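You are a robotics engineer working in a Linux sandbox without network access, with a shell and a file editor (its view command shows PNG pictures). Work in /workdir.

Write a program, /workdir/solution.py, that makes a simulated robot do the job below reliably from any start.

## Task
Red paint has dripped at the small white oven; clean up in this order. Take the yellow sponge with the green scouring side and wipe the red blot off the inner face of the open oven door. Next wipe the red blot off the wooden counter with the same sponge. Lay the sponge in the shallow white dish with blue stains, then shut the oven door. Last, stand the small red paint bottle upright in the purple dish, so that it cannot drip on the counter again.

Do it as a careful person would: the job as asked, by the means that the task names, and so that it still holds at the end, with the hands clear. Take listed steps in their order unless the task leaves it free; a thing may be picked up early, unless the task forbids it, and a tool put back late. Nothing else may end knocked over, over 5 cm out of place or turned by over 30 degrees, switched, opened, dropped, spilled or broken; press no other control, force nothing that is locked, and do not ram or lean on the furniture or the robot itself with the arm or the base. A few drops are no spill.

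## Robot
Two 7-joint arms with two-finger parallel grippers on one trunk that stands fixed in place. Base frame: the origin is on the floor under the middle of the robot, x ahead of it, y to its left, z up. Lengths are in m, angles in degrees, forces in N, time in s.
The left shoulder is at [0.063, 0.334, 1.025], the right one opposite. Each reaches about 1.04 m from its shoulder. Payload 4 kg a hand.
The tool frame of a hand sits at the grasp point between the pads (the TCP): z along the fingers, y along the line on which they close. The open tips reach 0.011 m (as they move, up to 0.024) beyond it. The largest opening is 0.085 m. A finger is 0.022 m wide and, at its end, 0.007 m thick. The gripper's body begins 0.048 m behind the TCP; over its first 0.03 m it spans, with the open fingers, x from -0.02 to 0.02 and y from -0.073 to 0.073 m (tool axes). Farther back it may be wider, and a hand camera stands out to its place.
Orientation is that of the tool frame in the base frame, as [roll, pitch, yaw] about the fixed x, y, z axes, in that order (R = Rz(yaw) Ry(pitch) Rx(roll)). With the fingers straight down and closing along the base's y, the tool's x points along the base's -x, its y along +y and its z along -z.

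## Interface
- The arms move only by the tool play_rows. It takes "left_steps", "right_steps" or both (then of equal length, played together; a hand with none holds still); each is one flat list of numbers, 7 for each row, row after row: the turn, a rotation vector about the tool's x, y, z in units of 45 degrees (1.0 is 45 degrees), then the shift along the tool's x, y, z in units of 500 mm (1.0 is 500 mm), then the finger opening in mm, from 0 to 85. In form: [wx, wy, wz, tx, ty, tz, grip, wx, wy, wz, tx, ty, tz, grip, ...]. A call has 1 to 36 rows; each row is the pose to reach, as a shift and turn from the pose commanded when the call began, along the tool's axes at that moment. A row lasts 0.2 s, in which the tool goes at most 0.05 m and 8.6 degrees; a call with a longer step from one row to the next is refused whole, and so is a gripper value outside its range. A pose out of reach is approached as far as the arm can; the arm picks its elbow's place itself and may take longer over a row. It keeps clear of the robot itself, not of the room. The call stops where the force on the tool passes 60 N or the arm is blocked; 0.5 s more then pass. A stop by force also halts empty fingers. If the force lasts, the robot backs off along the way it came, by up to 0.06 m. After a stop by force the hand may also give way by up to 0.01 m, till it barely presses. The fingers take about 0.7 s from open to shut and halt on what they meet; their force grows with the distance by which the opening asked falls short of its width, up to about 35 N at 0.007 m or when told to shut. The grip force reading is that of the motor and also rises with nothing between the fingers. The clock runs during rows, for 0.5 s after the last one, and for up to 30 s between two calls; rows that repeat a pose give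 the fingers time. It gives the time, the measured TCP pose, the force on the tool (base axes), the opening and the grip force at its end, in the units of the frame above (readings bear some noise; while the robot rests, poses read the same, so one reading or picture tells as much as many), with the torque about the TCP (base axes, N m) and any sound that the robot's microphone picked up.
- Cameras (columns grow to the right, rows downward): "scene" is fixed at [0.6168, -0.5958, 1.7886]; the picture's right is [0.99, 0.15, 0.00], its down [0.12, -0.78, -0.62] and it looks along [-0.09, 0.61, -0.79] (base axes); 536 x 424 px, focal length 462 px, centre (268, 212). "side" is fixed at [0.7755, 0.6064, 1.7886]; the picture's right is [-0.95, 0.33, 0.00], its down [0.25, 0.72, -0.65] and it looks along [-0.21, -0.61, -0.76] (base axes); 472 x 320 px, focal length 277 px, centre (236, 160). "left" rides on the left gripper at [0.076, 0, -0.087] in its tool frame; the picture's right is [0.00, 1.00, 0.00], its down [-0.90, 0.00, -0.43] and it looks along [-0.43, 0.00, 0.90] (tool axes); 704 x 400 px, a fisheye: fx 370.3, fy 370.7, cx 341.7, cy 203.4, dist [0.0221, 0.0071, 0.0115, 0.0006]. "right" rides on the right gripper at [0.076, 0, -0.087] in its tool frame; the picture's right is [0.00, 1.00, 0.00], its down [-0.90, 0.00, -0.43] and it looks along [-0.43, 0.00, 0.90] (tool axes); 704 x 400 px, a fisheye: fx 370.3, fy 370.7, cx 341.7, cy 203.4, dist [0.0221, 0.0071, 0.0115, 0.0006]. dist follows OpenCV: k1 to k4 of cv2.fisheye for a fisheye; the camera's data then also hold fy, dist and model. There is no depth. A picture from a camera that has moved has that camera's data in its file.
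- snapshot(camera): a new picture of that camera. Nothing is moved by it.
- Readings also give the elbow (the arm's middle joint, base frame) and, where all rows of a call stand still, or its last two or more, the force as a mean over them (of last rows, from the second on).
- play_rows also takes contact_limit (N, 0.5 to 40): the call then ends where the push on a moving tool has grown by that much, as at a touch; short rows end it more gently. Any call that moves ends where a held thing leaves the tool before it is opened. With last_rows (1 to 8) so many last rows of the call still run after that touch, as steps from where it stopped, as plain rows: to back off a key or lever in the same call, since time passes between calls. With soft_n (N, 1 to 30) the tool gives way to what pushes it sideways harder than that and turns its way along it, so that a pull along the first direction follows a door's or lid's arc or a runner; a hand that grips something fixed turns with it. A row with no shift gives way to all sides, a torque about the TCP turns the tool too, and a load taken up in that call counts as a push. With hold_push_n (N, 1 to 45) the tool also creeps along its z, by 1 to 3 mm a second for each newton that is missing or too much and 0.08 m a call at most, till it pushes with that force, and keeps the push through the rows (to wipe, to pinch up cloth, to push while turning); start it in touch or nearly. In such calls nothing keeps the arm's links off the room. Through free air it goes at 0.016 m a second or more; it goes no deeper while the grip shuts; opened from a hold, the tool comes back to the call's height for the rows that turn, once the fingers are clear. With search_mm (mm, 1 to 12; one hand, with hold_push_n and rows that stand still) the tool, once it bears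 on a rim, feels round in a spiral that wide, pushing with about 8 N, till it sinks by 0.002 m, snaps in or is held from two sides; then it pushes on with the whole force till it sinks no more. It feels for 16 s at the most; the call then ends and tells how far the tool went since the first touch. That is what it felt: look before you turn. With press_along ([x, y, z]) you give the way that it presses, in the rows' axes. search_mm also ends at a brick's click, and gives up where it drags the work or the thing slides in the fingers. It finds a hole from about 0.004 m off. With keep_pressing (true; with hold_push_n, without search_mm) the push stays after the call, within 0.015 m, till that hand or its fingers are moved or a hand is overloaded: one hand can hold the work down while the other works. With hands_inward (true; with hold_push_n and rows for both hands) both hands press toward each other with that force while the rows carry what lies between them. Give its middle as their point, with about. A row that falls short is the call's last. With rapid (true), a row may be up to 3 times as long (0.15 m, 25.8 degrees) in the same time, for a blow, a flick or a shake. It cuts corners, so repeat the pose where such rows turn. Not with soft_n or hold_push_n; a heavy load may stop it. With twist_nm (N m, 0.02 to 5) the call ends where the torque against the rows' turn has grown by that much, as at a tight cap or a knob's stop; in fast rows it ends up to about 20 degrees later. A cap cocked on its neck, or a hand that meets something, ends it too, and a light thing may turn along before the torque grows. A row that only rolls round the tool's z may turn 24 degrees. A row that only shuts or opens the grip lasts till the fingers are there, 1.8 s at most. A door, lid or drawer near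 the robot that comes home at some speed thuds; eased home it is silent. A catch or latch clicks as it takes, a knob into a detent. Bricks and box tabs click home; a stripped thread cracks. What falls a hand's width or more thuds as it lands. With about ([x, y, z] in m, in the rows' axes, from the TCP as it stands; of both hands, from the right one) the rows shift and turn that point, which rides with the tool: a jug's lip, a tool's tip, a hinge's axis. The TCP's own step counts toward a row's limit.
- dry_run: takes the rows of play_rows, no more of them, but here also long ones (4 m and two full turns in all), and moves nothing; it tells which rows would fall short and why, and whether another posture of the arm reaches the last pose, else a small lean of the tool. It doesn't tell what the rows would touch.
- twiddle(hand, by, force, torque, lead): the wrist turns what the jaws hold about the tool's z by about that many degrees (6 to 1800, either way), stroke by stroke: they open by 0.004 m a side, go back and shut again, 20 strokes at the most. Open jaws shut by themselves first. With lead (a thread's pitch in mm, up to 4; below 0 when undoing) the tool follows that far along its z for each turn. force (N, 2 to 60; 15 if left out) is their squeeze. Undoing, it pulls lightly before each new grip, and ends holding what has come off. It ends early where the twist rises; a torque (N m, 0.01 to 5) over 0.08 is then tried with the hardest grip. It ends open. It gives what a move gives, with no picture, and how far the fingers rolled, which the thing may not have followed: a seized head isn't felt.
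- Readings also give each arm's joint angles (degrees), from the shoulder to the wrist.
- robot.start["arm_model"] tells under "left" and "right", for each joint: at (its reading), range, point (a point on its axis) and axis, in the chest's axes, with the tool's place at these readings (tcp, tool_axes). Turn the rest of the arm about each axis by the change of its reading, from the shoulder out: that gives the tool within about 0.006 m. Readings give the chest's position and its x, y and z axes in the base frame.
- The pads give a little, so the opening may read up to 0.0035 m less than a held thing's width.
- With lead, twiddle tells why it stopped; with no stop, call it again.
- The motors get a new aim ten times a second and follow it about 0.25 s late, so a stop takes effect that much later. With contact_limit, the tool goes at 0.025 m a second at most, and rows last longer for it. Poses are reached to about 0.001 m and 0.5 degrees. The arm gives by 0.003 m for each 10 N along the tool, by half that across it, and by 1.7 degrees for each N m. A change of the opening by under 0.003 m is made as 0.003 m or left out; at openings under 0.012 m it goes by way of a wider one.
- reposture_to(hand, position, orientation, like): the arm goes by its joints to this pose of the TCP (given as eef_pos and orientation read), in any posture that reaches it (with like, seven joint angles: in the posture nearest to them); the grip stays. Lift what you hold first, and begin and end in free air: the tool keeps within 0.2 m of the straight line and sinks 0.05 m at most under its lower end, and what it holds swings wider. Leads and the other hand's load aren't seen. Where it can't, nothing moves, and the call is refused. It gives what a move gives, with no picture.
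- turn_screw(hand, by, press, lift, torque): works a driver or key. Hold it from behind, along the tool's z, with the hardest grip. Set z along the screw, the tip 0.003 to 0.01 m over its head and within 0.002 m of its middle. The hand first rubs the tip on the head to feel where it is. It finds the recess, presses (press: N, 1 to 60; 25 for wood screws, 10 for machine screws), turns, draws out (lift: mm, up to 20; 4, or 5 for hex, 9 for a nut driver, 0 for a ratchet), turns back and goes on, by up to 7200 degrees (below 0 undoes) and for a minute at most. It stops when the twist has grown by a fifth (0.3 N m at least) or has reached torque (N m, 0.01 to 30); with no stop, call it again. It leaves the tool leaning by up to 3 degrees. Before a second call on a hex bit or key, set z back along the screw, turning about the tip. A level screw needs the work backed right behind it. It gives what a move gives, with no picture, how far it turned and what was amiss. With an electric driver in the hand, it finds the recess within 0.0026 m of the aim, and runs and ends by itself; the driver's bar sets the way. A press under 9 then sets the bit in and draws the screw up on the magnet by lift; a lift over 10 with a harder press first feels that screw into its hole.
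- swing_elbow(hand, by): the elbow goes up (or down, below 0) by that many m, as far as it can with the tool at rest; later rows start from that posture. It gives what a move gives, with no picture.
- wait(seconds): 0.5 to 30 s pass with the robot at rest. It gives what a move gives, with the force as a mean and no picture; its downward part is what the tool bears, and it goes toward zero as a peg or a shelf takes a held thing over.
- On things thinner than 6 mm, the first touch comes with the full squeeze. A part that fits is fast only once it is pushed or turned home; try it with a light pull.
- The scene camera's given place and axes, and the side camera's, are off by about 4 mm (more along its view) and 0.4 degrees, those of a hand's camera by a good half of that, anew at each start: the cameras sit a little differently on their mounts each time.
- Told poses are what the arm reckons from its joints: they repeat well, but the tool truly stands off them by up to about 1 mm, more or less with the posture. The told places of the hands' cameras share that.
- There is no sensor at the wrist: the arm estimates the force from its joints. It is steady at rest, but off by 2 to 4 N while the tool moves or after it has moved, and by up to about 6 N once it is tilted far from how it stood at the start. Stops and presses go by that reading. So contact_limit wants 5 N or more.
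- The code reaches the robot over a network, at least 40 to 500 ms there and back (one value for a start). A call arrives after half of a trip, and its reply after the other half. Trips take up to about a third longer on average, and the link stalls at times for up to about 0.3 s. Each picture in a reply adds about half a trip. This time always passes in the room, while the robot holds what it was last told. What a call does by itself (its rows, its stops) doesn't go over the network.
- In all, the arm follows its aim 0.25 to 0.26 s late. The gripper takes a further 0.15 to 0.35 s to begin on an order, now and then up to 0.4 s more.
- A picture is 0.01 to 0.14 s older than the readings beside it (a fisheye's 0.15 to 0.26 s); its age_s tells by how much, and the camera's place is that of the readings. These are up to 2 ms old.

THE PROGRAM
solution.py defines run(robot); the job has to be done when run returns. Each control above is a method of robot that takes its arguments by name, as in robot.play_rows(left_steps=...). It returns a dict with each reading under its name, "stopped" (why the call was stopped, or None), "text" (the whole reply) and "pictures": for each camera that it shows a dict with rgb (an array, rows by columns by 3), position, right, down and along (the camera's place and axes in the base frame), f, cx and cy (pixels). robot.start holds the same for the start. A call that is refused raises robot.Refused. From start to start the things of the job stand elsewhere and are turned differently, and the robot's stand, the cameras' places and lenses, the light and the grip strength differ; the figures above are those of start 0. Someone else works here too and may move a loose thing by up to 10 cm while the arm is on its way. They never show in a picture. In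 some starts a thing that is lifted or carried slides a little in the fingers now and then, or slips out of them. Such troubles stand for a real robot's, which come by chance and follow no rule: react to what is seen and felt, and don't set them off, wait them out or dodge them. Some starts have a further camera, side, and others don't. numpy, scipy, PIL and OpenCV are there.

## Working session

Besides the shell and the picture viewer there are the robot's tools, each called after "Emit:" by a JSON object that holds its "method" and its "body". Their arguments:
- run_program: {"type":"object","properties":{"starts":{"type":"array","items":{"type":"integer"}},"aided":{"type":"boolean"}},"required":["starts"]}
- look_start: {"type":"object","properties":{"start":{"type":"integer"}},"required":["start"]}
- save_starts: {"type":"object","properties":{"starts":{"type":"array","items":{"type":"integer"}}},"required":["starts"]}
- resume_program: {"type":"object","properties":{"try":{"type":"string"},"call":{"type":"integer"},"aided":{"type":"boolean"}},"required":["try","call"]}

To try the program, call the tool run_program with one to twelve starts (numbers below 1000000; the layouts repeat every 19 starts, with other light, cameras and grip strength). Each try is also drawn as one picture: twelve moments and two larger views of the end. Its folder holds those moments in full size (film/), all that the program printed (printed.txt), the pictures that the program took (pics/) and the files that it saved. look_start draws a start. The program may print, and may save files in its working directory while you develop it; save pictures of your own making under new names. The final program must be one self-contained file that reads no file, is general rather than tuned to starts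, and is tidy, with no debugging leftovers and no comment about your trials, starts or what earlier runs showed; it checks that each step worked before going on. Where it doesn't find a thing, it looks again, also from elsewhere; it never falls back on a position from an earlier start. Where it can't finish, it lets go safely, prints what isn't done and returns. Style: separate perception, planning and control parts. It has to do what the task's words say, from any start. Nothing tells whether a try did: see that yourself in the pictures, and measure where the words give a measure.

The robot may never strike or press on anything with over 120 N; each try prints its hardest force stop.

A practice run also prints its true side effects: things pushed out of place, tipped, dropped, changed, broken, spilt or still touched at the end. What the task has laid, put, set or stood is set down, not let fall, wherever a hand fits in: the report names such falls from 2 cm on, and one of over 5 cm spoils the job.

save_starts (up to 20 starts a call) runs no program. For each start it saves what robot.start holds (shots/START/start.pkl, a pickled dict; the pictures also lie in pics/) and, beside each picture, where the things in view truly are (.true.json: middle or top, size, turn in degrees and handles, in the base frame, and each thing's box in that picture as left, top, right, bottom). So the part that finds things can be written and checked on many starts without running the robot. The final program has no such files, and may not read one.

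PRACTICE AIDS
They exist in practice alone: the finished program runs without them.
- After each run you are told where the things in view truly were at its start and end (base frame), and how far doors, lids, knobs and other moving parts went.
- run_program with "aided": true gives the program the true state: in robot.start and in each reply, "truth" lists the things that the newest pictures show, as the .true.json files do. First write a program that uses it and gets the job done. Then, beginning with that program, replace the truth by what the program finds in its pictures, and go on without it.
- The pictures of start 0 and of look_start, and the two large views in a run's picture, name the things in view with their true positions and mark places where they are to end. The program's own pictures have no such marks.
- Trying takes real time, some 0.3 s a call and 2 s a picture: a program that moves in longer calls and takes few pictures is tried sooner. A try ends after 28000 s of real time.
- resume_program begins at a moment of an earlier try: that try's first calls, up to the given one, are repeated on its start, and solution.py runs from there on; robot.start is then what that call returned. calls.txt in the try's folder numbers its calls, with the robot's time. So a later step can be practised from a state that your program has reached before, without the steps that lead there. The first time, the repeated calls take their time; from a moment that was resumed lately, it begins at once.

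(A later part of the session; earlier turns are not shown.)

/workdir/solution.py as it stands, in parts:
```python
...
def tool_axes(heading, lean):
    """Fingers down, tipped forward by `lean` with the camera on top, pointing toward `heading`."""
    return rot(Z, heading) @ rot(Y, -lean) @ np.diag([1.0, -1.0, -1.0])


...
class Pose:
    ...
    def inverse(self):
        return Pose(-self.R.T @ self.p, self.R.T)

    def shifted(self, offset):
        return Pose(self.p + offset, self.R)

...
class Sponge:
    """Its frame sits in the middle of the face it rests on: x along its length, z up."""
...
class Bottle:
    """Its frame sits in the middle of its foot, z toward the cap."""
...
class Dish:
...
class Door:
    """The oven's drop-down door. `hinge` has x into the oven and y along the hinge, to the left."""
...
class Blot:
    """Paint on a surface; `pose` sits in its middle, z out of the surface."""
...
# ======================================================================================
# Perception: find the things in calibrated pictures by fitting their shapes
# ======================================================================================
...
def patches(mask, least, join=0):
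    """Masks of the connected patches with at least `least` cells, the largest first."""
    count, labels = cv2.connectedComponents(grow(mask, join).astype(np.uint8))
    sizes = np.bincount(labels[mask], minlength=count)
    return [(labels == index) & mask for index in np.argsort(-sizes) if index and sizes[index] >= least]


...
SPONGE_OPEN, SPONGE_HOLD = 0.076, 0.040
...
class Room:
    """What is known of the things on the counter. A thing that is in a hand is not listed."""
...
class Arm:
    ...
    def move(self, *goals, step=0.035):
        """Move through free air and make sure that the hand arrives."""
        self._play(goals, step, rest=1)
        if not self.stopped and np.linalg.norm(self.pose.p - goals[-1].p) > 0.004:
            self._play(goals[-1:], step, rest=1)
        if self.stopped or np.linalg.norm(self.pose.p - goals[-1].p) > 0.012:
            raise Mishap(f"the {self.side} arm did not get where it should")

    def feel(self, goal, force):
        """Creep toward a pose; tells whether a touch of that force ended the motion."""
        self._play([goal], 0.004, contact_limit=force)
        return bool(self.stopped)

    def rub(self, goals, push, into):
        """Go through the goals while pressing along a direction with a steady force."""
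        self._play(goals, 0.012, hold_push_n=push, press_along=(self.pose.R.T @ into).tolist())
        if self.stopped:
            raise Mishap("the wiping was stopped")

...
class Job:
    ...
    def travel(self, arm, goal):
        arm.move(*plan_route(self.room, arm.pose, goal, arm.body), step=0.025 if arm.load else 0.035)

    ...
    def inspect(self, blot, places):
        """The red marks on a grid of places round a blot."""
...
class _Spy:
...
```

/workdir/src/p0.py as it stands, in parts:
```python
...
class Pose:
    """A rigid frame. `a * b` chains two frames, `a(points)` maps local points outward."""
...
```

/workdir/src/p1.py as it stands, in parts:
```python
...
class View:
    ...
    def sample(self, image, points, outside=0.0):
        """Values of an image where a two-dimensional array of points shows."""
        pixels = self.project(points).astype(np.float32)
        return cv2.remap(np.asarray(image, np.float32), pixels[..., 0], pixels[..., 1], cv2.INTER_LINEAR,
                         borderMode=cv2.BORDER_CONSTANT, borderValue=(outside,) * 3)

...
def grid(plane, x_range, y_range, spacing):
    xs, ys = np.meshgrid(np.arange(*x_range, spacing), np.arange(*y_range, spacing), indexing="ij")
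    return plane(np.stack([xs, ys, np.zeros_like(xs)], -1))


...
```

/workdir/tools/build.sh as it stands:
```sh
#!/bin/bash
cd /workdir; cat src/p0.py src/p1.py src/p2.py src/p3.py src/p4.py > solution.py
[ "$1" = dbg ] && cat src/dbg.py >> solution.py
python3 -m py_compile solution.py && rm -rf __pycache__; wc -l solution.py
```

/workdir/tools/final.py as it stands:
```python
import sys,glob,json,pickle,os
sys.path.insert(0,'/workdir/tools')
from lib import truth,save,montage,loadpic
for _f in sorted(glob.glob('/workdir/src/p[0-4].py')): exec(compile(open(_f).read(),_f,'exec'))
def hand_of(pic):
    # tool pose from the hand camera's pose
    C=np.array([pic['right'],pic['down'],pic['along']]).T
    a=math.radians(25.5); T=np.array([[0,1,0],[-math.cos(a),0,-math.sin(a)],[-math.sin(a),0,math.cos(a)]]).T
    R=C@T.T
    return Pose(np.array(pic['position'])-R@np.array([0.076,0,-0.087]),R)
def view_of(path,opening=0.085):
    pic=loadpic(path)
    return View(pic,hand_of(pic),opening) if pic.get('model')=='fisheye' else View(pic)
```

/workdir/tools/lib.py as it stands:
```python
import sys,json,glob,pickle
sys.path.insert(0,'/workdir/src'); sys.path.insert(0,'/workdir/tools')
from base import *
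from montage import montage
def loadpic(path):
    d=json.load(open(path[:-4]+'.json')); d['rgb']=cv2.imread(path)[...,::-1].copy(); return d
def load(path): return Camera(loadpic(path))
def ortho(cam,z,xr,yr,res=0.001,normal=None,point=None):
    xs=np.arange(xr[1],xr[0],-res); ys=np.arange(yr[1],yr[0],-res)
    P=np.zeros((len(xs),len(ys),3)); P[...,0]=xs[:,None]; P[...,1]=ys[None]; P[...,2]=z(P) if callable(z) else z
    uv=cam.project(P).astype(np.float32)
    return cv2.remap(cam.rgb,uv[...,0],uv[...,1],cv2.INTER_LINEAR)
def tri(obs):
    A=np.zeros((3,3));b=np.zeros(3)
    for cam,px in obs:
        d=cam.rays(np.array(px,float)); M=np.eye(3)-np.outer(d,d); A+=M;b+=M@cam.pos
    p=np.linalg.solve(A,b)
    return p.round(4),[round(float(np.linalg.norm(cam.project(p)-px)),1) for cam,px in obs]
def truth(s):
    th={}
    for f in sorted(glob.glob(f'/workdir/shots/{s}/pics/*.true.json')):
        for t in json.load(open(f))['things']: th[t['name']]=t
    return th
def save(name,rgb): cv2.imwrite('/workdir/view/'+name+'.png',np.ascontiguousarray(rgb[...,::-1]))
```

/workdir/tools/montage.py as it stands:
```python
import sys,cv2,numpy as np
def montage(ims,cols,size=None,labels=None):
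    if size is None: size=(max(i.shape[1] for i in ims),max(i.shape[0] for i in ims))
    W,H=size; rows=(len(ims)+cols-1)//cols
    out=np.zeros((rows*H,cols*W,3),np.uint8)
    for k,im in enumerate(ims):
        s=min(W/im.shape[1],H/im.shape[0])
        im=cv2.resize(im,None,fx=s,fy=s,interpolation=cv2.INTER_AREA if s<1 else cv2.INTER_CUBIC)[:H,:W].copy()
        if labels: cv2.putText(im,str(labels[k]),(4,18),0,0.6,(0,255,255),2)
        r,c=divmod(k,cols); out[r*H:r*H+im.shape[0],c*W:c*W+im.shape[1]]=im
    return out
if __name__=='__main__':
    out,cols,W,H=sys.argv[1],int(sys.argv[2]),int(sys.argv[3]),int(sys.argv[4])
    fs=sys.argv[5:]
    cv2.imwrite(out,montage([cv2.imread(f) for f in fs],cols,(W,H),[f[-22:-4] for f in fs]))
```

```bash
cd /workdir && cut -c1-230 runs/009_start38/log.txt | grep -v truth | head -120; ls runs/009_start38/pics/*.png | xargs -n1 basename | tr '\n' ' '
```

```text
#1 t7.9    l repo 0  [0.5398, 0.3405, 1.2302] F [0.3, 0.5, 0.9] gap 0.0853 0.0 q [1, 1, 3, 81, -2, 67, 3]
#2 t18.0    r repo 0  [0.5399, -0.18, 1.2296] F [1.1, 0.2, 0.9] gap 0.0853 0.0 q [30, 5, 6, 76, 13, 70, -26]
#4 t18.0 find_door Door([0.788, -0.313] 0.3) cpu 0.6
#4 t18.0 find_dish Dish([0.768, -0.054] 0.020) cpu 0.2
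#4 t18.0 find_dish Dish([0.7, 0.279] 0.036) cpu 0.1
#4 t18.0 find_bottle Bottle([0.749, 0.166, 0.9] yaw 0 up [0.0, 0.0, 1.0]) cpu 0.2
#4 t18.0 find_sponge Sponge([0.605, -0.132, 0.9] yaw 85 up [0.0, 0.0, 1.0] h32) cpu 0.1
#4 t18.0 find_blot Blot([0.63, -0.312, 0.948] 0.025) cpu 0.1
#4 t18.0 find_blot Blot([0.61, 0.026, 0.9] 0.017) cpu 0.1
#5 t22.6    l play 4  [0.5404, 0.3393, 1.23] F [-0.9, 1.1, 3.1] gap 0.0853 0.1 q [1, 1, 3, 81, -1, 67, 2]
#6 t25.4    r play 9  [0.5448, -0.1329, 1.06] F [0.6, -0.1, 0.9] gap 0.0853 0.1 q [30, 12, -1, 98, 21, 46, -43]
#7 t25.4 find_sponge Sponge([0.605, -0.131, 0.9] yaw 84 up [0.0, 0.0, 1.0] h32) cpu 0.1
#7 t25.4 plan_sponge_grasp None cpu 0.0
#7 t25.4 plan_drag Pose([0.6, -0.1, 0.947] h0 l17) [0.0, 0.022, 0.0] cpu 0.1
#8 t29.6    r play 6  [0.6011, -0.1002, 0.9974] F [2.2, 0.0, 0.2] gap 0.0 23.8 q [14, 30, -8, 78, -4, 56, -20]
#9 t32.0    r play 7  [0.6013, -0.0989, 0.9485] F [1.1, -0.3, 4.9] gap 0.0 20.4 q [15, 32, -8, 84, -3, 48, -20]
#10 t34.1    r play 6  [0.6007, -0.0801, 0.9473] F [1.8, -3.3, 2.7] gap 0.0 23.6 q [17, 33, -7, 83, -3, 49, -22]
#11 t35.9    r play 4  [0.6, -0.0785, 0.9953] F [3.7, -0.5, -1.4] gap 0.0 24.4 q [17, 31, -7, 77, -3, 56, -23]
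#12 t39.0    r play 6  [0.5455, -0.1088, 1.06] F [3.4, 0.5, 1.4] gap 0.0853 0.0 q [35, 14, 2, 96, 22, 47, -45]
#13 t39.0 find_sponge Sponge([0.596, -0.115, 0.9] yaw 75 up [0.0, 0.0, 1.0] h32) cpu 0.1
#13 t39.0 plan_sponge_grasp Grasp(Pose([0.598, -0.108, 0.938] h255 l20) slide 0.034 clear 0.006) cpu 0.0
#14 t44.9    r play 18  [0.598, -0.1083, 0.9878] F [-1.6, 1.1, 1.6] gap 0.0765 0.1 q [36, 54, 21, 37, 0, 104, -126]
#15 t44.9 find_sponge Sponge([0.593, -0.114, 0.9] yaw 74 up [0.0, 0.0, 1.0] h32) cpu 0.1
#15 t44.9 plan_sponge_grasp Grasp(Pose([0.595, -0.107, 0.938] h254 l20) slide 0.034 clear 0.006) cpu 0.0
#16 t47.0    r play 2  [0.5955, -0.1071, 0.9726] F [-0.1, 0.7, 1.5] gap 0.0765 0.2 q [36, 54, 21, 40, -1, 101, -128]
#17 t49.8    r play 9 {'contact_limit': 8} [0.5946, -0.1071, 0.9375] F [-1.0, 1.4, 1.9] gap 0.0765 0.1 q [37, 54, 21, 45, -1, 95, -128]
#18 t52.6    r play 4  [0.5953, -0.1064, 0.9417] F [-0.6, 0.2, 4.4] gap 0.0415 6.2 q [37, 54, 21, 45, -1, 96, -128]
#19 t55.4    r play 9  [0.595, -0.0729, 0.9708] F [0.4, 1.5, -1.1] gap 0.0408 3.9 q [37, 57, 20, 32, -2, 106, -130]
#20 t55.4 refit_held mid [-1.0, -5.0, 3.0] turn -0 cpu 0.0
#21 t60.9    r play 19  [0.6329, -0.4371, 1.0379] F [1.4, 0.2, 0.7] gap 0.0408 4.7 q [-14, 30, -3, 70, -1, 69, 11]
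#22 t60.9 refit_held mid [-2.0, 0.0, 1.0] turn -1 cpu 0.0
#22 t60.9 red_marks marks 3071 seen 0.75 cpu 0.0
#22 t60.9 plan_strokes Pose([0.623, -0.312, 0.988] h0 l13)..Pose([0.607, -0.282, 0.99] h0 l13) cpu 0.1
#23 t64.5    r play 9  [0.6261, -0.312, 1.0127] F [2.3, 0.4, -0.3] gap 0.0408 4.6 q [0, 27, -4, 78, 2, 61, -3]
#24 t67.1    r play 12 {'contact_limit': 6} [0.6243, -0.3126, 0.9942] F [1.2, -0.3, 2.6] gap 0.0413 5.1 q [0, 28, -4, 82, 2, 57, -3] stopped in row 8 (right hand): the force on the tool changed by as much as was asked; the command
#25 t75.2    r play 36 {'hold_push_n': 7} [0.6078, -0.2927, 0.9908] F [1.5, 0.8, 5.5] gap 0.0415 6.8 q [2, 26, -3, 84, 3, 56, -6]
#26 t83.4    r play 36 {'hold_push_n': 7} [0.6391, -0.3162, 0.9866] F [2.5, 3.9, 6.7] gap 0.0415 5.9 q [0, 30, -3, 79, 2, 58, -2]
#27 t85.8    r play 7 {'hold_push_n': 7} [0.6247, -0.3182, 0.9889] F [3.5, -2.7, 5.2] gap 0.0415 6.2 q [0, 28, -2, 82, 3, 57, -3]
#28 t87.4    r play 3  [0.6282, -0.3163, 1.0244] F [-0.2, 0.1, -0.2] gap 0.0408 4.6 q [0, 28, -2, 76, 2, 64, -3]
#29 t88.7    r play 2  [0.6293, -0.3178, 1.0288] F [1.0, 1.1, -0.5] gap 0.0408 4.2 q [0, 27, -2, 75, 3, 64, -3]
#30 t91.3    r play 8  [0.6349, -0.4374, 1.0361] F [1.1, 0.0, 0.9] gap 0.0408 4.2 q [-14, 29, -2, 71, -2, 66, 12]
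#31 t91.3 refit_held mid [0.0, 0.0, 0.0] turn -0 cpu 0.0
#31 t91.3 red_marks marks 113 seen 0.73 cpu 0.0
#31 t91.3 plan_strokes Pose([0.63, -0.265, 0.987] h0 l13)..Pose([0.614, -0.235, 0.989] h0 l13) cpu 0.1
#32 t95.1    r play 10  [0.6333, -0.2647, 1.012] F [2.4, -0.6, 1.4] gap 0.0408 4.8 q [6, 29, -2, 76, 3, 62, -9]
#33 t97.8    r play 12 {'contact_limit': 6} [0.6307, -0.2645, 0.9923] F [1.3, 1.2, 3.3] gap 0.0413 5.7 q [6, 29, -2, 79, 3, 58, -9] stopped in row 9 (right hand): the force on the tool changed by as much as was asked; the commande
#34 t106.1    r play 36 {'hold_push_n': 7} [0.6142, -0.2466, 0.9891] F [3.0, 1.7, 5.9] gap 0.0415 6.6 q [8, 28, -2, 82, 4, 57, -12]
#35 t114.3    r play 36 {'hold_push_n': 7} [0.6457, -0.2855, 0.9854] F [3.4, 5.1, 8.2] gap 0.0415 6.6 q [3, 31, -2, 77, 2, 59, -5]
#36 t116.0    r play 4 {'hold_push_n': 7} [0.631, -0.2704, 0.9883] F [2.5, -2.6, 6.1] gap 0.0415 6.5 q [6, 29, -1, 80, 4, 58, -9]
#37 t117.8    r play 4  [0.6349, -0.2683, 1.0242] F [1.9, -0.9, 0.6] gap 0.0408 4.0 q [6, 29, -2, 74, 3, 65, -8]
#38 t119.1    r play 2  [0.6355, -0.2706, 1.028] F [0.8, 0.6, -1.1] gap 0.0408 4.2 q [6, 28, -1, 74, 3, 65, -8]
#39 t122.1    r play 10  [0.635, -0.4367, 1.0362] F [2.1, -0.1, 0.6] gap 0.0408 4.5 q [-13, 29, -2, 71, -2, 67, 12]
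#40 t122.1 refit_held mid [-0.0, -0.0, -1.0] turn -1 cpu 0.0
#40 t122.1 red_marks marks 0 seen 0.73 cpu 0.0
#41 t127.2    r play 17  [0.6026, -0.0995, 1.0195] F [1.6, 1.3, 0.2] gap 0.0408 4.2 q [28, 26, 0, 81, 12, 54, -34]
#42 t127.2 refit_held mid [-1.0, 0.0, -2.0] turn -3 cpu 0.0
#42 t127.2 red_marks marks 1383 seen 0.71 cpu 0.0
#42 t127.2 plan_strokes Pose([0.597, 0.026, 0.94] h-0 l25)..Pose([0.581, 0.056, 0.94] h-0 l25) cpu 0.1
#43 t130.9    r play 9  [0.5966, 0.0262, 0.9646] F [1.3, 0.8, 0.1] gap 0.0408 3.6 q [43, 36, 4, 75, 18, 51, -50]
#44 t133.6    r play 12 {'contact_limit': 6} [0.5972, 0.0255, 0.9434] F [1.3, 0.7, 2.6] gap 0.0413 5.3 q [43, 38, 4, 78, 18, 47, -51] stopped in row 9 (right hand): the force on the tool changed by as much as was asked; the comman
#45 t141.8    r play 36 {'hold_push_n': 7} [0.5822, 0.0442, 0.9375] F [2.6, 1.9, 6.4] gap 0.0415 6.6 q [46, 38, 5, 78, 18, 47, -53]
#46 t149.7    r play 35 {'hold_push_n': 7} [0.5992, 0.0223, 0.9375] F [5.8, -2.5, 7.2] gap 0.0415 6.4 q [44, 38, 6, 78, 17, 46, -51]
#47 t151.4    r play 4  [0.5963, 0.0254, 0.9719] F [1.8, 0.4, -0.5] gap 0.0408 4.3 q [44, 36, 5, 74, 16, 52, -48]
#48 t152.8    r play 2  [0.5989, 0.0226, 0.978] F [1.3, 0.2, 0.5] gap 0.0408 3.7 q [44, 36, 5, 74, 17, 52, -48]
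#49 t155.6    r play 9  [0.6022, -0.0994, 1.02] F [2.8, 0.0, 0.4] gap 0.0408 4.7 q [31, 25, 3, 84, 13, 50, -35]
#50 t155.6 refit_held mid [-0.0, 0.0, 0.0] turn 0 cpu 0.0
#50 t155.6 red_marks marks 49 seen 0.68 cpu 0.0
#50 t155.6 plan_strokes Pose([0.603, 0.02, 0.94] h-0 l25)..Pose([0.587, 0.05, 0.94] h-0 l25) cpu 0.1
#51 t159.1    r play 9  [0.6029, 0.02, 0.9645] F [1.5, 0.4, 0.5] gap 0.0408 3.8 q [43, 36, 5, 76, 17, 50, -48]
#52 t161.9    r play 12 {'contact_limit': 6} [0.6037, 0.0204, 0.9429] F [1.8, -0.7, 3.8] gap 0.0413 5.4 q [44, 38, 6, 78, 17, 47, -50] stopped in row 9 (right hand): the force on the tool changed by as much as was asked; the comma
#53 t170.1    r play 36 {'hold_push_n': 7} [0.5868, 0.0375, 0.9378] F [3.0, 0.7, 7.9] gap 0.0415 6.9 q [46, 38, 6, 78, 17, 47, -51]
#54 t178.1    r play 34 {'hold_push_n': 7} [0.6044, 0.0159, 0.9375] F [4.9, -2.6, 7.3] gap 0.0415 6.8 q [44, 38, 7, 78, 16, 46, -49]
#55 t179.8    r play 4  [0.6016, 0.0187, 0.9725] F [1.5, -0.4, -0.4] gap 0.0408 4.0 q [43, 36, 6, 75, 15, 51, -47]
#56 t181.2    r play 2  [0.605, 0.0162, 0.9779] F [2.1, -0.2, -0.2] gap 0.0408 4.3 q [43, 36, 6, 74, 15, 52, -47]
#57 t183.8    r play 8  [0.6015, -0.0992, 1.0194] F [2.2, 1.5, 0.8] gap 0.0408 3.9 q [32, 25, 4, 85, 12, 49, -35]
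#58 t183.8 refit_held mid [0.0, -0.0, 0.0] turn 1 cpu 0.0
#58 t183.8 red_marks marks 62 seen 0.68 cpu 0.0
#58 t183.8 plan_strokes Pose([0.603, 0.02, 0.94] h-0 l24)..Pose([0.587, 0.05, 0.94] h-0 l24) cpu 0.1
#59 t187.3    r play 9  [0.6034, 0.0197, 0.9641] F [2.6, -0.9, 1.1] gap 0.0408 4.6 q [43, 37, 6, 74, 15, 51, -46]
#60 t190.2    r play 12 {'contact_limit': 6} [0.6036, 0.02, 0.9424] F [2.5, 0.0, 4.3] gap 0.0413 5.9 q [43, 38, 6, 77, 15, 47, -48] stopped in row 9 (right hand): the force on the tool changed by as much as was asked; the commande
#61 t198.3    r play 36 {'hold_push_n': 7} [0.5874, 0.0389, 0.9376] F [3.3, 0.3, 6.5] gap 0.0415 6.6 q [47, 38, 7, 77, 15, 48, -50]
#62 t206.3    r play 35 {'hold_push_n': 7} [0.6049, 0.0165, 0.9379] F [4.6, -2.4, 6.8] gap 0.0415 6.6 q [44, 38, 7, 77, 14, 47, -47]
#63 t208.1    r play 4  [0.6025, 0.0188, 0.9728] F [2.0, -1.1, -0.7] gap 0.0408 4.5 q [43, 37, 6, 73, 13, 53, -45]
#64 t209.5    r play 2  [0.6046, 0.0171, 0.9773] F [1.2, -0.3, -0.2] gap 0.0408 4.2 q [43, 36, 7, 73, 14, 53, -45]
#65 t212.1    r play 8  [0.6018, -0.0992, 1.0206] F [1.7, 1.0, 0.1] gap 0.0408 4.5 q [32, 25, 5, 83, 11, 51, -34]
#66 t212.1 refit_held mid [-0.0, 0.0, 0.0] turn 0 cpu 0.0
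#66 t212.1 red_marks marks 22 seen 0.69 cpu 0.0
#66 t212.1 plan_strokes Pose([0.604, 0.018, 0.94] h-0 l24)..Pose([0.588, 0.048, 0.94] h-0 l24) cpu 0.1
#67 t215.6    r play 9  [0.6043, 0.0183, 0.9652] F [1.3, 0.4, 0.4] gap 0.0408 4.0 q [43, 37, 6, 74, 14, 51, -46]
#68 t218.3    r play 12 {'contact_limit': 6} [0.6049, 0.0184, 0.9437] F [1.8, -0.1, 3.4] gap 0.0413 5.2 q [43, 38, 7, 76, 14, 48, -46] stopped in row 9 (right hand): the force on the tool changed by as much as was asked; the comma
#69 t226.5    r play 36 {'hold_push_n': 7} [0.5881, 0.0373, 0.938] F [2.0, 1.2, 5.0] gap 0.0415 6.9 q [47, 38, 8, 77, 14, 48, -49]
#70 t234.4    r play 35 {'hold_push_n': 7} [0.6064, 0.014, 0.9383] F [5.0, -3.5, 5.4] gap 0.0415 7.0 q [43, 38, 8, 77, 13, 47, -46]
#71 t236.2    r play 4  [0.6037, 0.0169, 0.9737] F [1.7, 0.0, -1.1] gap 0.0408 3.8 q [43, 36, 7, 73, 12, 53, -44]
#72 t237.5    r play 2  [0.607, 0.0142, 0.9784] F [3.0, -0.4, -1.1] gap 0.0408 4.5 q [43, 36, 7, 73, 13, 53, -45]
#73 t240.1    r play 8  [0.6024, -0.0995, 1.0204] F [2.0, 1.9, 0.5] gap 0.0408 3.7 q [33, 25, 6, 83, 11, 51, -33]
#74 t240.1 refit_held mid [0.0, -0.0, -0.0] turn 0 cpu 0.0
#74 t240.1 red_marks marks 24 seen 0.69 cpu 0.0
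#74 t240.1 plan_strokes Pose([0.605, 0.017, 0.94] h-0 l24)..Pose([0.589, 0.047, 0.94] h-0 l24) cpu 0.1
#75 t243.6    r play 9  [0.6043, 0.0176, 0.9646] F [0.0, -0.1, 0.2] gap 0.0408 4.2 q [43, 37, 7, 75, 13, 51, -45]
#76 t246.3    r play 12 {'contact_limit': 6} [0.6046, 0.0176, 0.9439] F [1.4, 1.1, 4.0] gap 0.0413 5.4 q [44, 38, 8, 77, 13, 47, -46] stopped in row 8 (right hand): the force on the tool changed by as much as was asked; the comman
#77 t254.6    r play 36 {'hold_push_n': 7} [0.5896, 0.0357, 0.938] F [1.7, 1.1, 5.7] gap 0.0415 6.0 q [47, 38, 9, 77, 14, 48, -49]
#78 t262.7    r play 36 {'hold_push_n': 7} [0.6065, 0.0138, 0.9381] F [4.0, -4.0, 5.3] gap 0.0415 6.5 q [44, 38, 8, 77, 13, 47, -46]
#79 t264.4    r play 4  [0.6037, 0.0171, 0.9734] F [1.4, 0.2, 0.1] gap 0.0408 4.1 q [44, 36, 8, 73, 12, 53, -44]
#80 t265.8    r play 2  [0.6065, 0.0141, 0.979] F [1.7, 0.6, -0.6] gap 0.0408 4.4 q [44, 36, 8, 73, 13, 54, -44]
#81 t268.3    r play 8  [0.6017, -0.0998, 1.0186] F [2.2, -0.6, 0.0] gap 0.0408 4.3 q [33, 25, 6, 84, 10, 50, -33]
#82 t268.3 refit_held mid [1.0, -0.0, 1.0] turn 0 cpu 0.0
#82 t268.3 red_marks marks 15 seen 0.70 cpu 0.0
#82 t268.3 plan_strokes Pose([0.606, 0.018, 0.939] h-0 l24)..Pose([0.59, 0.048, 0.939] h-0 l24) cpu 0.1
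#83 t271.9    r play 9  [0.6069, 0.0185, 0.9647] F [2.6, 0.9, 1.1] gap 0.0408 4.2 q [44, 37, 8, 74, 12, 51, -45]
#84 t274.7    r play 12 {'contact_limit': 6} [0.6069, 0.018, 0.9426] F [1.1, 0.9, 3.4] gap 0.0413 5.3 q [44, 38, 8, 76, 13, 47, -46] stopped in row 9 (right hand): the force on the tool changed by as much as was asked; the command
#85 t282.9    r play 36 {'hold_push_n': 7} [0.5899, 0.0358, 0.9378] F [0.9, 1.3, 6.1] gap 0.0415 6.6 q [47, 39, 9, 77, 13, 48, -48]
#86 t290.5    r play 33 {'hold_push_n': 7} [0.6075, 0.0141, 0.9386] F [4.4, -3.3, 7.1] gap 0.0415 6.8 q [44, 38, 9, 77, 13, 47, -46]
#87 t292.2    r play 4  [0.6051, 0.017, 0.973] F [0.8, 1.7, -0.4] gap 0.0408 4.1 q [44, 37, 8, 73, 12, 53, -44]
#88 t293.6    r play 2  [0.6075, 0.0144, 0.9793] F [2.1, 0.9, 0.4] gap 0.0408 4.0 q [44, 36, 8, 73, 12, 53, -44]
#89 t296.1    r play 8  [0.6009, -0.0992, 1.0184] F [1.9, 0.4, 0.2] gap 0.0408 4.5 q [34, 25, 7, 84, 10, 50, -33]
#90 t296.1 refit_held mid [0.0, -0.0, -1.0] turn -1 cpu 0.0
#90 t296.1 red_marks marks 18 seen 0.70 cpu 0.0
#91 t298.6    l play 4  [0.5399, 0.34, 1.2303] F [0.6, 1.3, 1.5] gap 0.0853 0.0 q [1, 1, 3, 81, -2, 67, 3]
#92 t304.0    r play 22 {'contact_limit': 6} [0.6026, -0.0992, 0.9434] F [1.5, 0.3, 3.6] gap 0.0413 5.2 q [35, 30, 8, 92, 12, 38, -36] stopped in row 22 (right hand): the force on the tool changed by as much as was asked; the comm
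#93 t306.3    r play 4  [0.6023, -0.0833, 0.9421] F [9.4, 19.0, -2.2] gap 0.0725 0.1 q [35, 30, 8, 91, 11, 38, -36]
000_left.png 000_right.png 000_scene.png 000_side.png 005_left.png 006_right.png 010_right.png 018_right.png 021_right.png 027_right.png 030_right.png 043_right.png 056_right.png 058_right.png 069_right.png 080_right.png 090_right.png 100_right.png 110_right.png 119_right.png 
```

```bash
cd /workdir && python3 tools/montage.py view/a.png 4 400 228 $(ls runs/009_start38/pics/*right.png | head -20)
```

```text
(no output)
```

View /workdir/view/a.png

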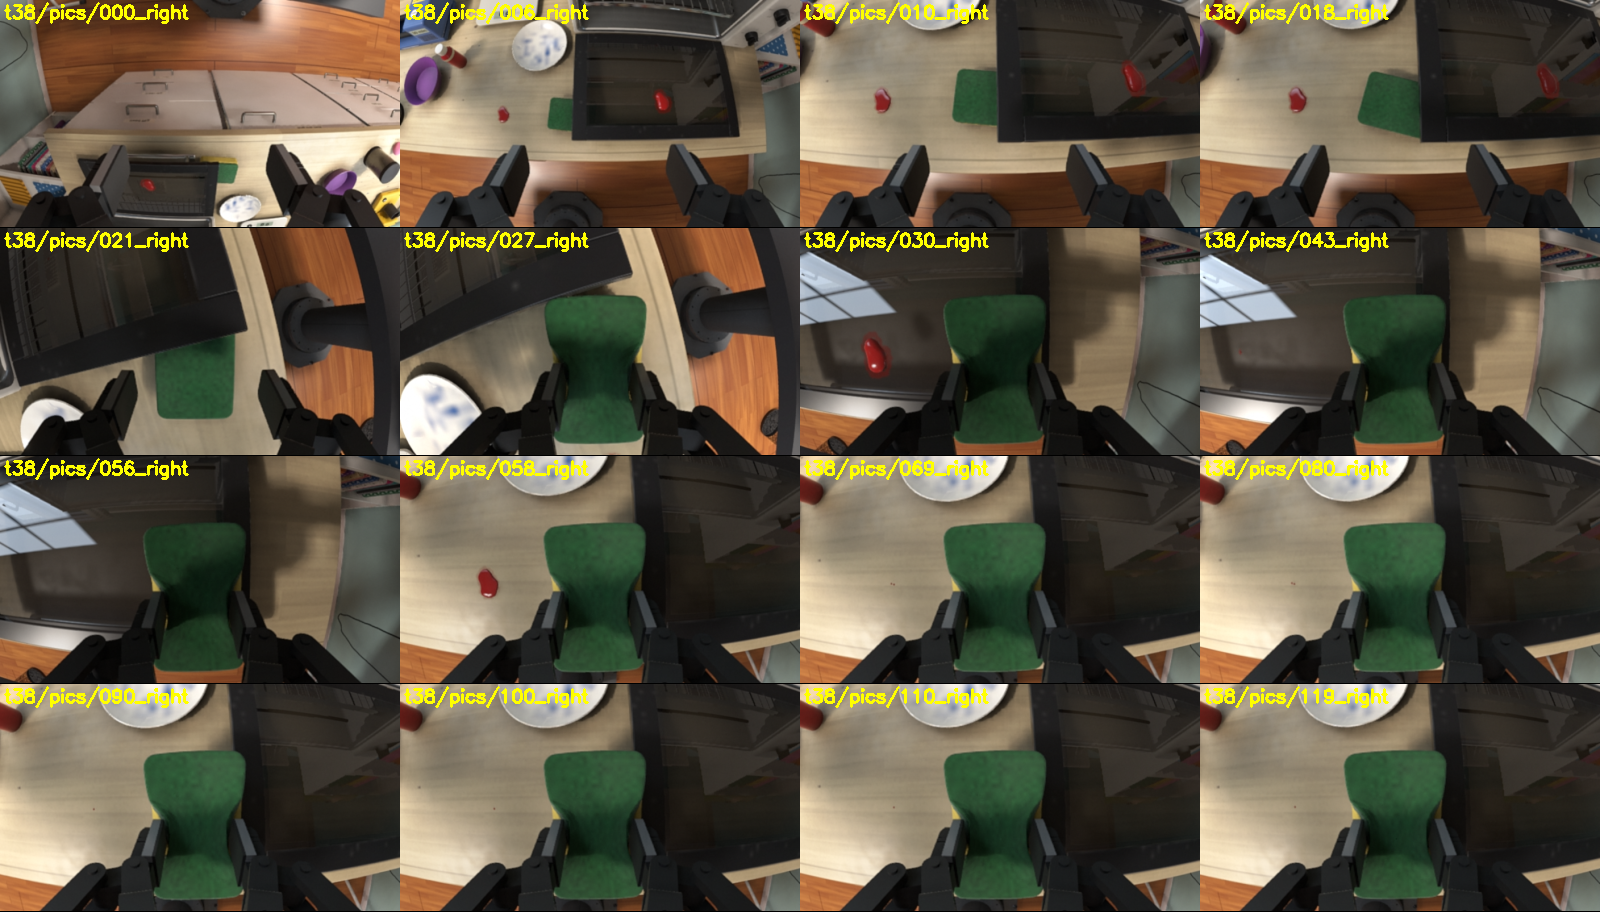

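```bash
cd /workdir/tools && cat > t1.py <<'EOF'
from final import *
ims=[]
for run,c in (('009_start38',[0.61,0.026,0.9]),('009_start40',[0.611,0.079,0.9])):
  for f in sorted(glob.glob('/workdir/runs/%s/pics/*right.png'%run))[-7:]:
    v=view_of(f,0.04)
    pl=grid(Pose(c),(-0.03,0.03),(-0.03,0.03),0.00025)
    ims.append((v.sample(loadpic(f)['rgb'],pl)[::-1,::-1]).astype(np.uint8))
save('a',montage(ims,7,(225,225)))
EOF
python3 t1.py; grep -E "red_marks|strokes" ../runs/009_start40/log.txt | cut -c1-100; tail -4 ../runs/009_start40/log.txt | cut -c1-200
```

```text
#21 t49.6 red_marks marks 2567 seen 0.83 cpu 0.0
#21 t49.6 plan_strokes Pose([0.626, -0.261, 0.986] h1 l2)..Pose([0.61, -0.231, 0.988] h1 l2) cpu 0.1
#29 t75.2 red_marks marks 169 seen 0.84 cpu 0.0
#29 t75.2 plan_strokes Pose([0.615, -0.219, 0.988] h1 l2)..Pose([0.599, -0.189, 0.99] h1 l2) cpu 0.1
#38 t105.5 red_marks marks 0 seen 0.84 cpu 0.0
#40 t110.3 red_marks marks 1902 seen 0.80 cpu 0.0
#40 t110.3 plan_strokes Pose([0.601, 0.083, 0.936] h0 l9)..Pose([0.585, 0.113, 0.936] h0 l9) cpu 0.0
#48 t137.5 red_marks marks 113 seen 0.82 cpu 0.0
#48 t137.5 plan_strokes Pose([0.596, 0.09, 0.937] h0 l9)..Pose([0.58, 0.12, 0.937] h0 l9) cpu 0.0
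#56 t164.0 red_marks marks 20 seen 0.82 cpu 0.0
#56 t164.0 plan_strokes Pose([0.6, 0.091, 0.937] h15 l9)..Pose([0.577, 0.116, 0.937] h15 l9) cpu 0.0
#64 t191.1 red_marks marks 61 seen 0.82 cpu 0.0
#64 t191.1 plan_strokes Pose([0.601, 0.093, 0.937] h15 l9)..Pose([0.578, 0.118, 0.937] h15 l9) cpu 0
#72 t217.7 red_marks marks 69 seen 0.82 cpu 0.0
#72 t217.7 plan_strokes Pose([0.602, 0.095, 0.937] h15 l9)..Pose([0.579, 0.12, 0.937] h15 l9) cpu 0.
#80 t245.0 red_marks marks 29 seen 0.82 cpu 0.0
#80 t245.0 plan_strokes Pose([0.604, 0.093, 0.937] h30 l9)..Pose([0.576, 0.111, 0.937] h30 l9) cpu 0
#88 t272.2 red_marks marks 26 seen 0.81 cpu 0.0
#91 t281.6    r play 4  [0.6047, -0.0329, 0.9445] F [4.5, 12.1, -1.3] gap 0.0748 0.1 q [31, 41, 2, 67, 3, 64, -30]
#92 t283.4    r play 5  [0.5924, -0.0427, 1.0244] F [1.8, 1.1, -0.3] gap 0.0768 0.0 q [31, 36, 2, 60, 3, 76, -30]
#93 t284.7    r play 2  [0.5921, -0.0345, 1.0227] F [0.4, 0.1, 0.6] gap 0.0768 0.1 q [32, 37, 2, 59, 2, 76, -30]
#94 t287.7    r play 11  [0.5393, -0.1804, 1.2301] F [-0.3, 1.5, 0.6] gap 0.0768 0.1 q [30, 5, 5, 76, 13, 69, -26]Traceback (most recent call last):
  File "/workdir/tools/t1.py", line 5, in <module>
    v=view_of(f,0.04)
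  File "/workdir/tools/final.py", line 13, in view_of
    return View(pic,hand_of(pic),opening) if pic.get('model')=='fisheye' else View(pic)
           ~~~~^^^^^^^^^^^^^^^^^^^^^^^^^^
TypeError: View.__init__() takes 2 positional arguments but 4 were given
```

View /workdir/view/a.png

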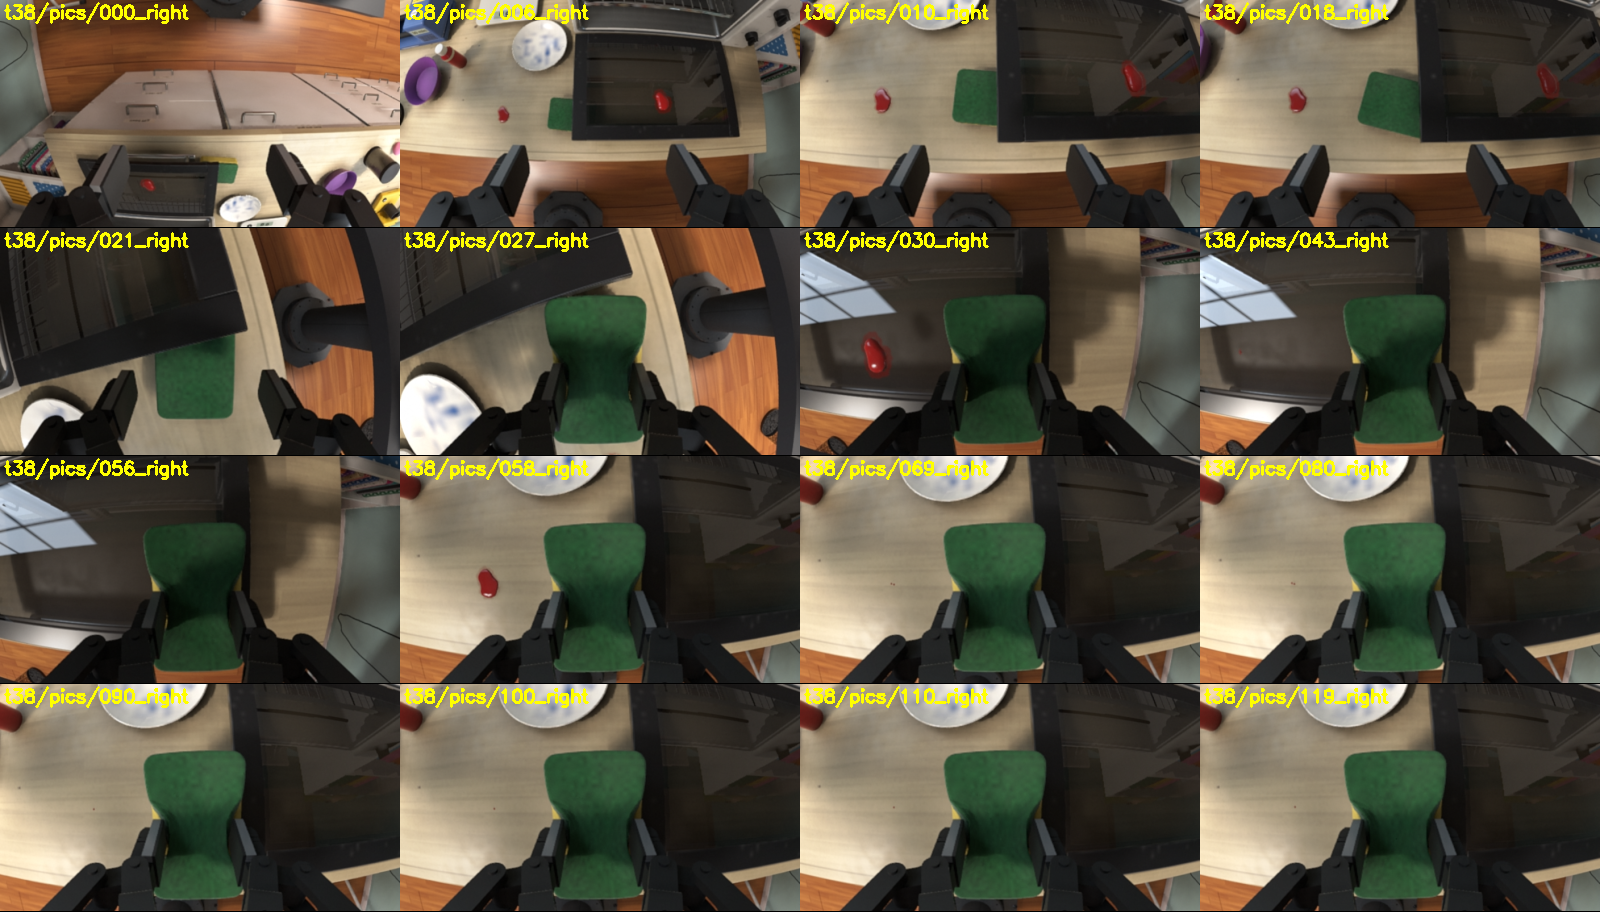

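```bash
cd /workdir/tools && sed -i "s/return View(pic,hand_of(pic),opening) if/return View(pic).without(*(hand_of(pic)(p) for p in finger_parts(opening))) if/" final.py && python3 t1.py
```

```text
(no output)
```

View /workdir/view/a.png

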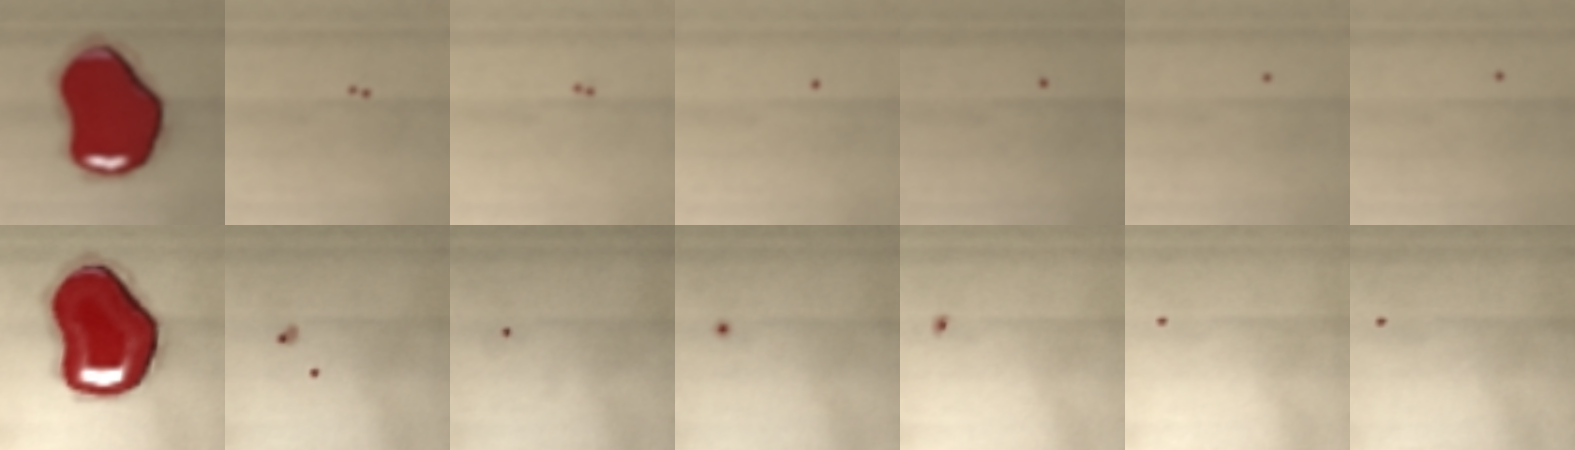

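```bash
cd /workdir && sed -n 60,75p runs/009_start38/calls.txt | cut -c1-100; cat > src/x1.py <<'EOF'

def run(robot):
    robot = _Spy(robot)
    robot.start.setdefault("pictures", {})
    job = Job(robot); arm = job.right
    job.room = Room(Door(Pose([0.788, -0.313, 0.922])), None, Dish(np.array([0.768, -0.054, 0.9]), 0.02), Dish(np.array([0.7, 0.279, 0.9]), 0.036), None, Bottle(Pose([0.749, 0.166, 0.9])))
    arm.opening = SPONGE_HOLD
    hand = Pose([0.597, 0.026, 0.94], tool_axes(0, 25)); arm.load = Sponge(hand.inverse() * Pose([0.61, 0.026, 0.9]))
    blot = Blot(Pose([0.61, 0.026, 0.9]), 0.017)
    places = grid(blot.pose, (-0.07, 0.07), (-0.085, 0.085), 0.0005)
    def look(tag):
        m = job.inspect(blot, places)
        ps = [(places[p].mean(0), p.sum()) for p in patches(m, 3)]
        print(tag, [(((c - blot.pose.p) * 1000).round()[:2].tolist(), int(n)) for c, n in ps])
        return ps[0][0] if ps else None
    def stroke(pts, push):
        poses = [Pose(p) * arm.load.pose.inverse() for p in pts]
        job.travel(arm, poses[0].shifted(Z * 0.025))
        arm.feel(poses[0].shifted(-Z * 0.02), 6)
        depth = Z * (arm.pose.p[2] - poses[0].p[2] - 0.003)
        arm.rub([p.shifted(depth) for p in poses], push, -Z)
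        arm.move(arm.pose.shifted(Z * 0.04), step=0.02)
    s = look("start")
    for tag, offs, push in (("oneway", [(0, 0.02), (0, -0.02)], 7), ("oneway long", [(0, -0.05), (0, 0.05)], 7), ("dab front", [(-0.03, 0)] * 10, 7),
                            ("dab side", [(0, 0.02)] * 10, 7), ("light", [(0, -0.04), (0, 0.04)], 3), ("hard", [(0, 0.04), (0, -0.04)], 13)):
        if s is None: break
        stroke([s + [x, y, 0] for x, y in offs], push)
        s = look(tag)
EOF
tools/build.sh dbg; cat src/x1.py >> solution.py
```

```text
60 190.2 s play_rows
61 198.3 s play_rows
62 206.3 s play_rows
63 208.1 s play_rows
64 209.5 s play_rows
65 212.1 s play_rows
66 212.5 s snapshot
67 215.6 s play_rows
68 218.3 s play_rows
69 226.5 s play_rows
70 234.4 s play_rows
71 236.2 s play_rows
72 237.5 s play_rows
73 240.1 s play_rows
74 240.5 s snapshot
75 243.6 s play_rows
1383 solution.py
```

Emit:
{"method": "resume_program", "body": {"try": "009_start38", "call": 68}}

```text
start 38: the program ran to its end; ended at 295 s after 36 calls; force stops 0; side effects: sponge is still touched; picture: runs/010_start38/film.png
truly, at the start (base frame, m): sponge middle [0.606, -0.131, 0.916]; mixing dish middle [0.77, -0.05, 0.91], turned 0.0 degrees; clay oven door middle [0.667, -0.311, 0.938], turned to 82.7 degrees (shut 0.0, open 88.0); separated paint bottle middle [0.746, 0.166, 0.949], turned 158.0 degrees; bead sorting dish middle [0.697, 0.279, 0.918], turned -10.0 degrees
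truly, at the end (base frame, m): sponge middle [0.613, -0.098, 0.99]; mixing dish middle [0.77, -0.05, 0.91], turned 0.0 degrees; clay oven door middle [0.667, -0.311, 0.938], turned to 82.7 degrees (shut 0.0, open 88.0); separated paint bottle middle [0.746, 0.166, 0.949], turned 158.0 degrees; bead sorting dish middle [0.697, 0.279, 0.918], turned -10.0 degrees; sealed bead barrel middle [0.61, 0.41, 0.95], turned 0.0 degrees; clay scale tare button middle [0.864, -0.005, 0.919], slid to -0.0 (shut 0.0, open 0.002); lump of clay middle [0.579, 0.528, 0.914]; bead tumbler start key middle [0.85, 0.27, 1.012], slid to -0.0 (shut 0.0, open 0.003); lump of clay middle [0.672, 0.527, 0.916]; clay scale middle [0.95, 0.05, 0.909], turned -90.0 degrees; gift bows drawer middle [0.689, -0.36, 0.703], slid to 0.0 (shut 0.0, open 0.35); clay star middle [0.924, -0.324, 1.169], turned 40.0 degrees; bead tumbler front roller middle [0.846, 0.38, 0.94], turned to 0.0 degrees (shut 0.0, open 360.0); bead tumbler middle [0.88, 0.343, 0.955], turned -90.0 degrees
truly, parts that move: clay oven door turns from 0 (shut) to 88 (open) degrees: 82.7 at the start, 82.7 to 82.7 on the way, 82.7 at the end; bead tumbler start key slides from 0 (shut) to 3 (open) mm: -0 at the start, -0 to -0 on the way, -0 at the end; bead tumbler front roller turns from 0 (shut) to 360 (open) degrees: 0 at the start, 0 to 0 on the way, 0 at the end; clay oven temperature dial turns from 0 (shut) to 270 (open) degrees: -0 at the start, -0 to -0 on the way, -0 at the end; clay scale tare button slides from 0 (shut) to 2 (open) mm: -0 at the start, -0 to -0 on the way, -0 at the end; gift bows drawer slides from 0 (shut) to 350 (open) mm: 0 at the start, 0 to 0 on the way, 0 at the end; clay oven timer dial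 turns from 0 (shut) to 270 (open) degrees: -0 at the start, -0 to -0 on the way, -0 at the end; bead tumbler rear roller turns from 0 (shut) to 360 (open) degrees: 0 at the start, 0 to 0 on the way, 0 at the end
start [([7.0, -8.0], 13)]
oneway [([7.0, -26.0], 8)]
oneway long [([6.0, 7.0], 76)]
dab front [([7.0, 7.0], 17)]
dab side [([8.0, 4.0], 15)]
light []
```

```bash
cd /workdir/tools && cat > t1.py <<'EOF'
from final import *
ims=[]
for f in sorted(glob.glob('/workdir/runs/%s/pics/*right.png'%sys.argv[1]))[-int(sys.argv[2]):]:
    v=view_of(f,0.04)
    pl=grid(Pose([float(sys.argv[3]),float(sys.argv[4]),0.9]),(-0.04,0.04),(-0.08,0.08),0.0003)
    ims.append((v.sample(loadpic(f)['rgb'],pl)[::-1,::-1]).astype(np.uint8))
save('a',montage(ims,3,(520,260)))
EOF
python3 t1.py 010_start38 6 0.61 0.026; grep -E "hold_push|contact" ../runs/010_start38/log.txt | cut -c1-130
```

```text
#4 t227.6    r play 12 {'contact_limit': 6} [0.6056, 0.0379, 0.942] F [0.9, 1.6, 3.8] gap 0.0413 6.2 q [46, 39, 8, 75, 15, 47, -49
#5 t229.5    r play 5 {'hold_push_n': 7} [0.6024, 0.0018, 0.94] F [1.7, 4.9, 6.4] gap 0.0415 6.5 q [43, 36, 8, 82, 15, 43, -47]
#11 t240.9    r play 12 {'contact_limit': 6} [0.6043, -0.0492, 0.9422] F [1.8, 0.1, 4.6] gap 0.0413 5.5 q [38, 33, 7, 86, 14, 41, 
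#12 t243.9    r play 10 {'hold_push_n': 7} [0.6034, 0.0474, 0.9392] F [1.2, -5.5, 6.1] gap 0.0415 6.7 q [46, 41, 8, 72, 14, 50, -4
#18 t256.2    r play 12 {'contact_limit': 6} [0.5729, 0.0327, 0.9437] F [1.9, 1.6, 3.3] gap 0.0413 5.0 q [50, 35, 10, 83, 18, 43, 
#19 t259.2    r play 10 {'hold_push_n': 7} [0.5724, 0.0329, 0.9396] F [2.9, -0.4, 6.8] gap 0.0415 6.0 q [49, 36, 9, 83, 17, 44, -5
#25 t271.8    r play 12 {'contact_limit': 6} [0.6038, 0.0532, 0.9423] F [2.4, 0.8, 4.1] gap 0.0413 5.4 q [48, 40, 9, 74, 16, 47, -
#26 t274.7    r play 10 {'hold_push_n': 7} [0.6041, 0.0529, 0.9393] F [1.2, -0.2, 6.5] gap 0.0415 6.5 q [48, 40, 9, 74, 15, 47, -5
#32 t287.2    r play 12 {'contact_limit': 6} [0.6056, -0.0102, 0.9431] F [2.9, -0.1, 3.9] gap 0.0413 5.3 q [43, 35, 9, 83, 15, 42,
#33 t289.8    r play 8 {'hold_push_n': 3} [0.6046, 0.0683, 0.9429] F [1.5, -2.0, 3.1] gap 0.0413 5.0 q [49, 42, 10, 70, 15, 50, -5
```

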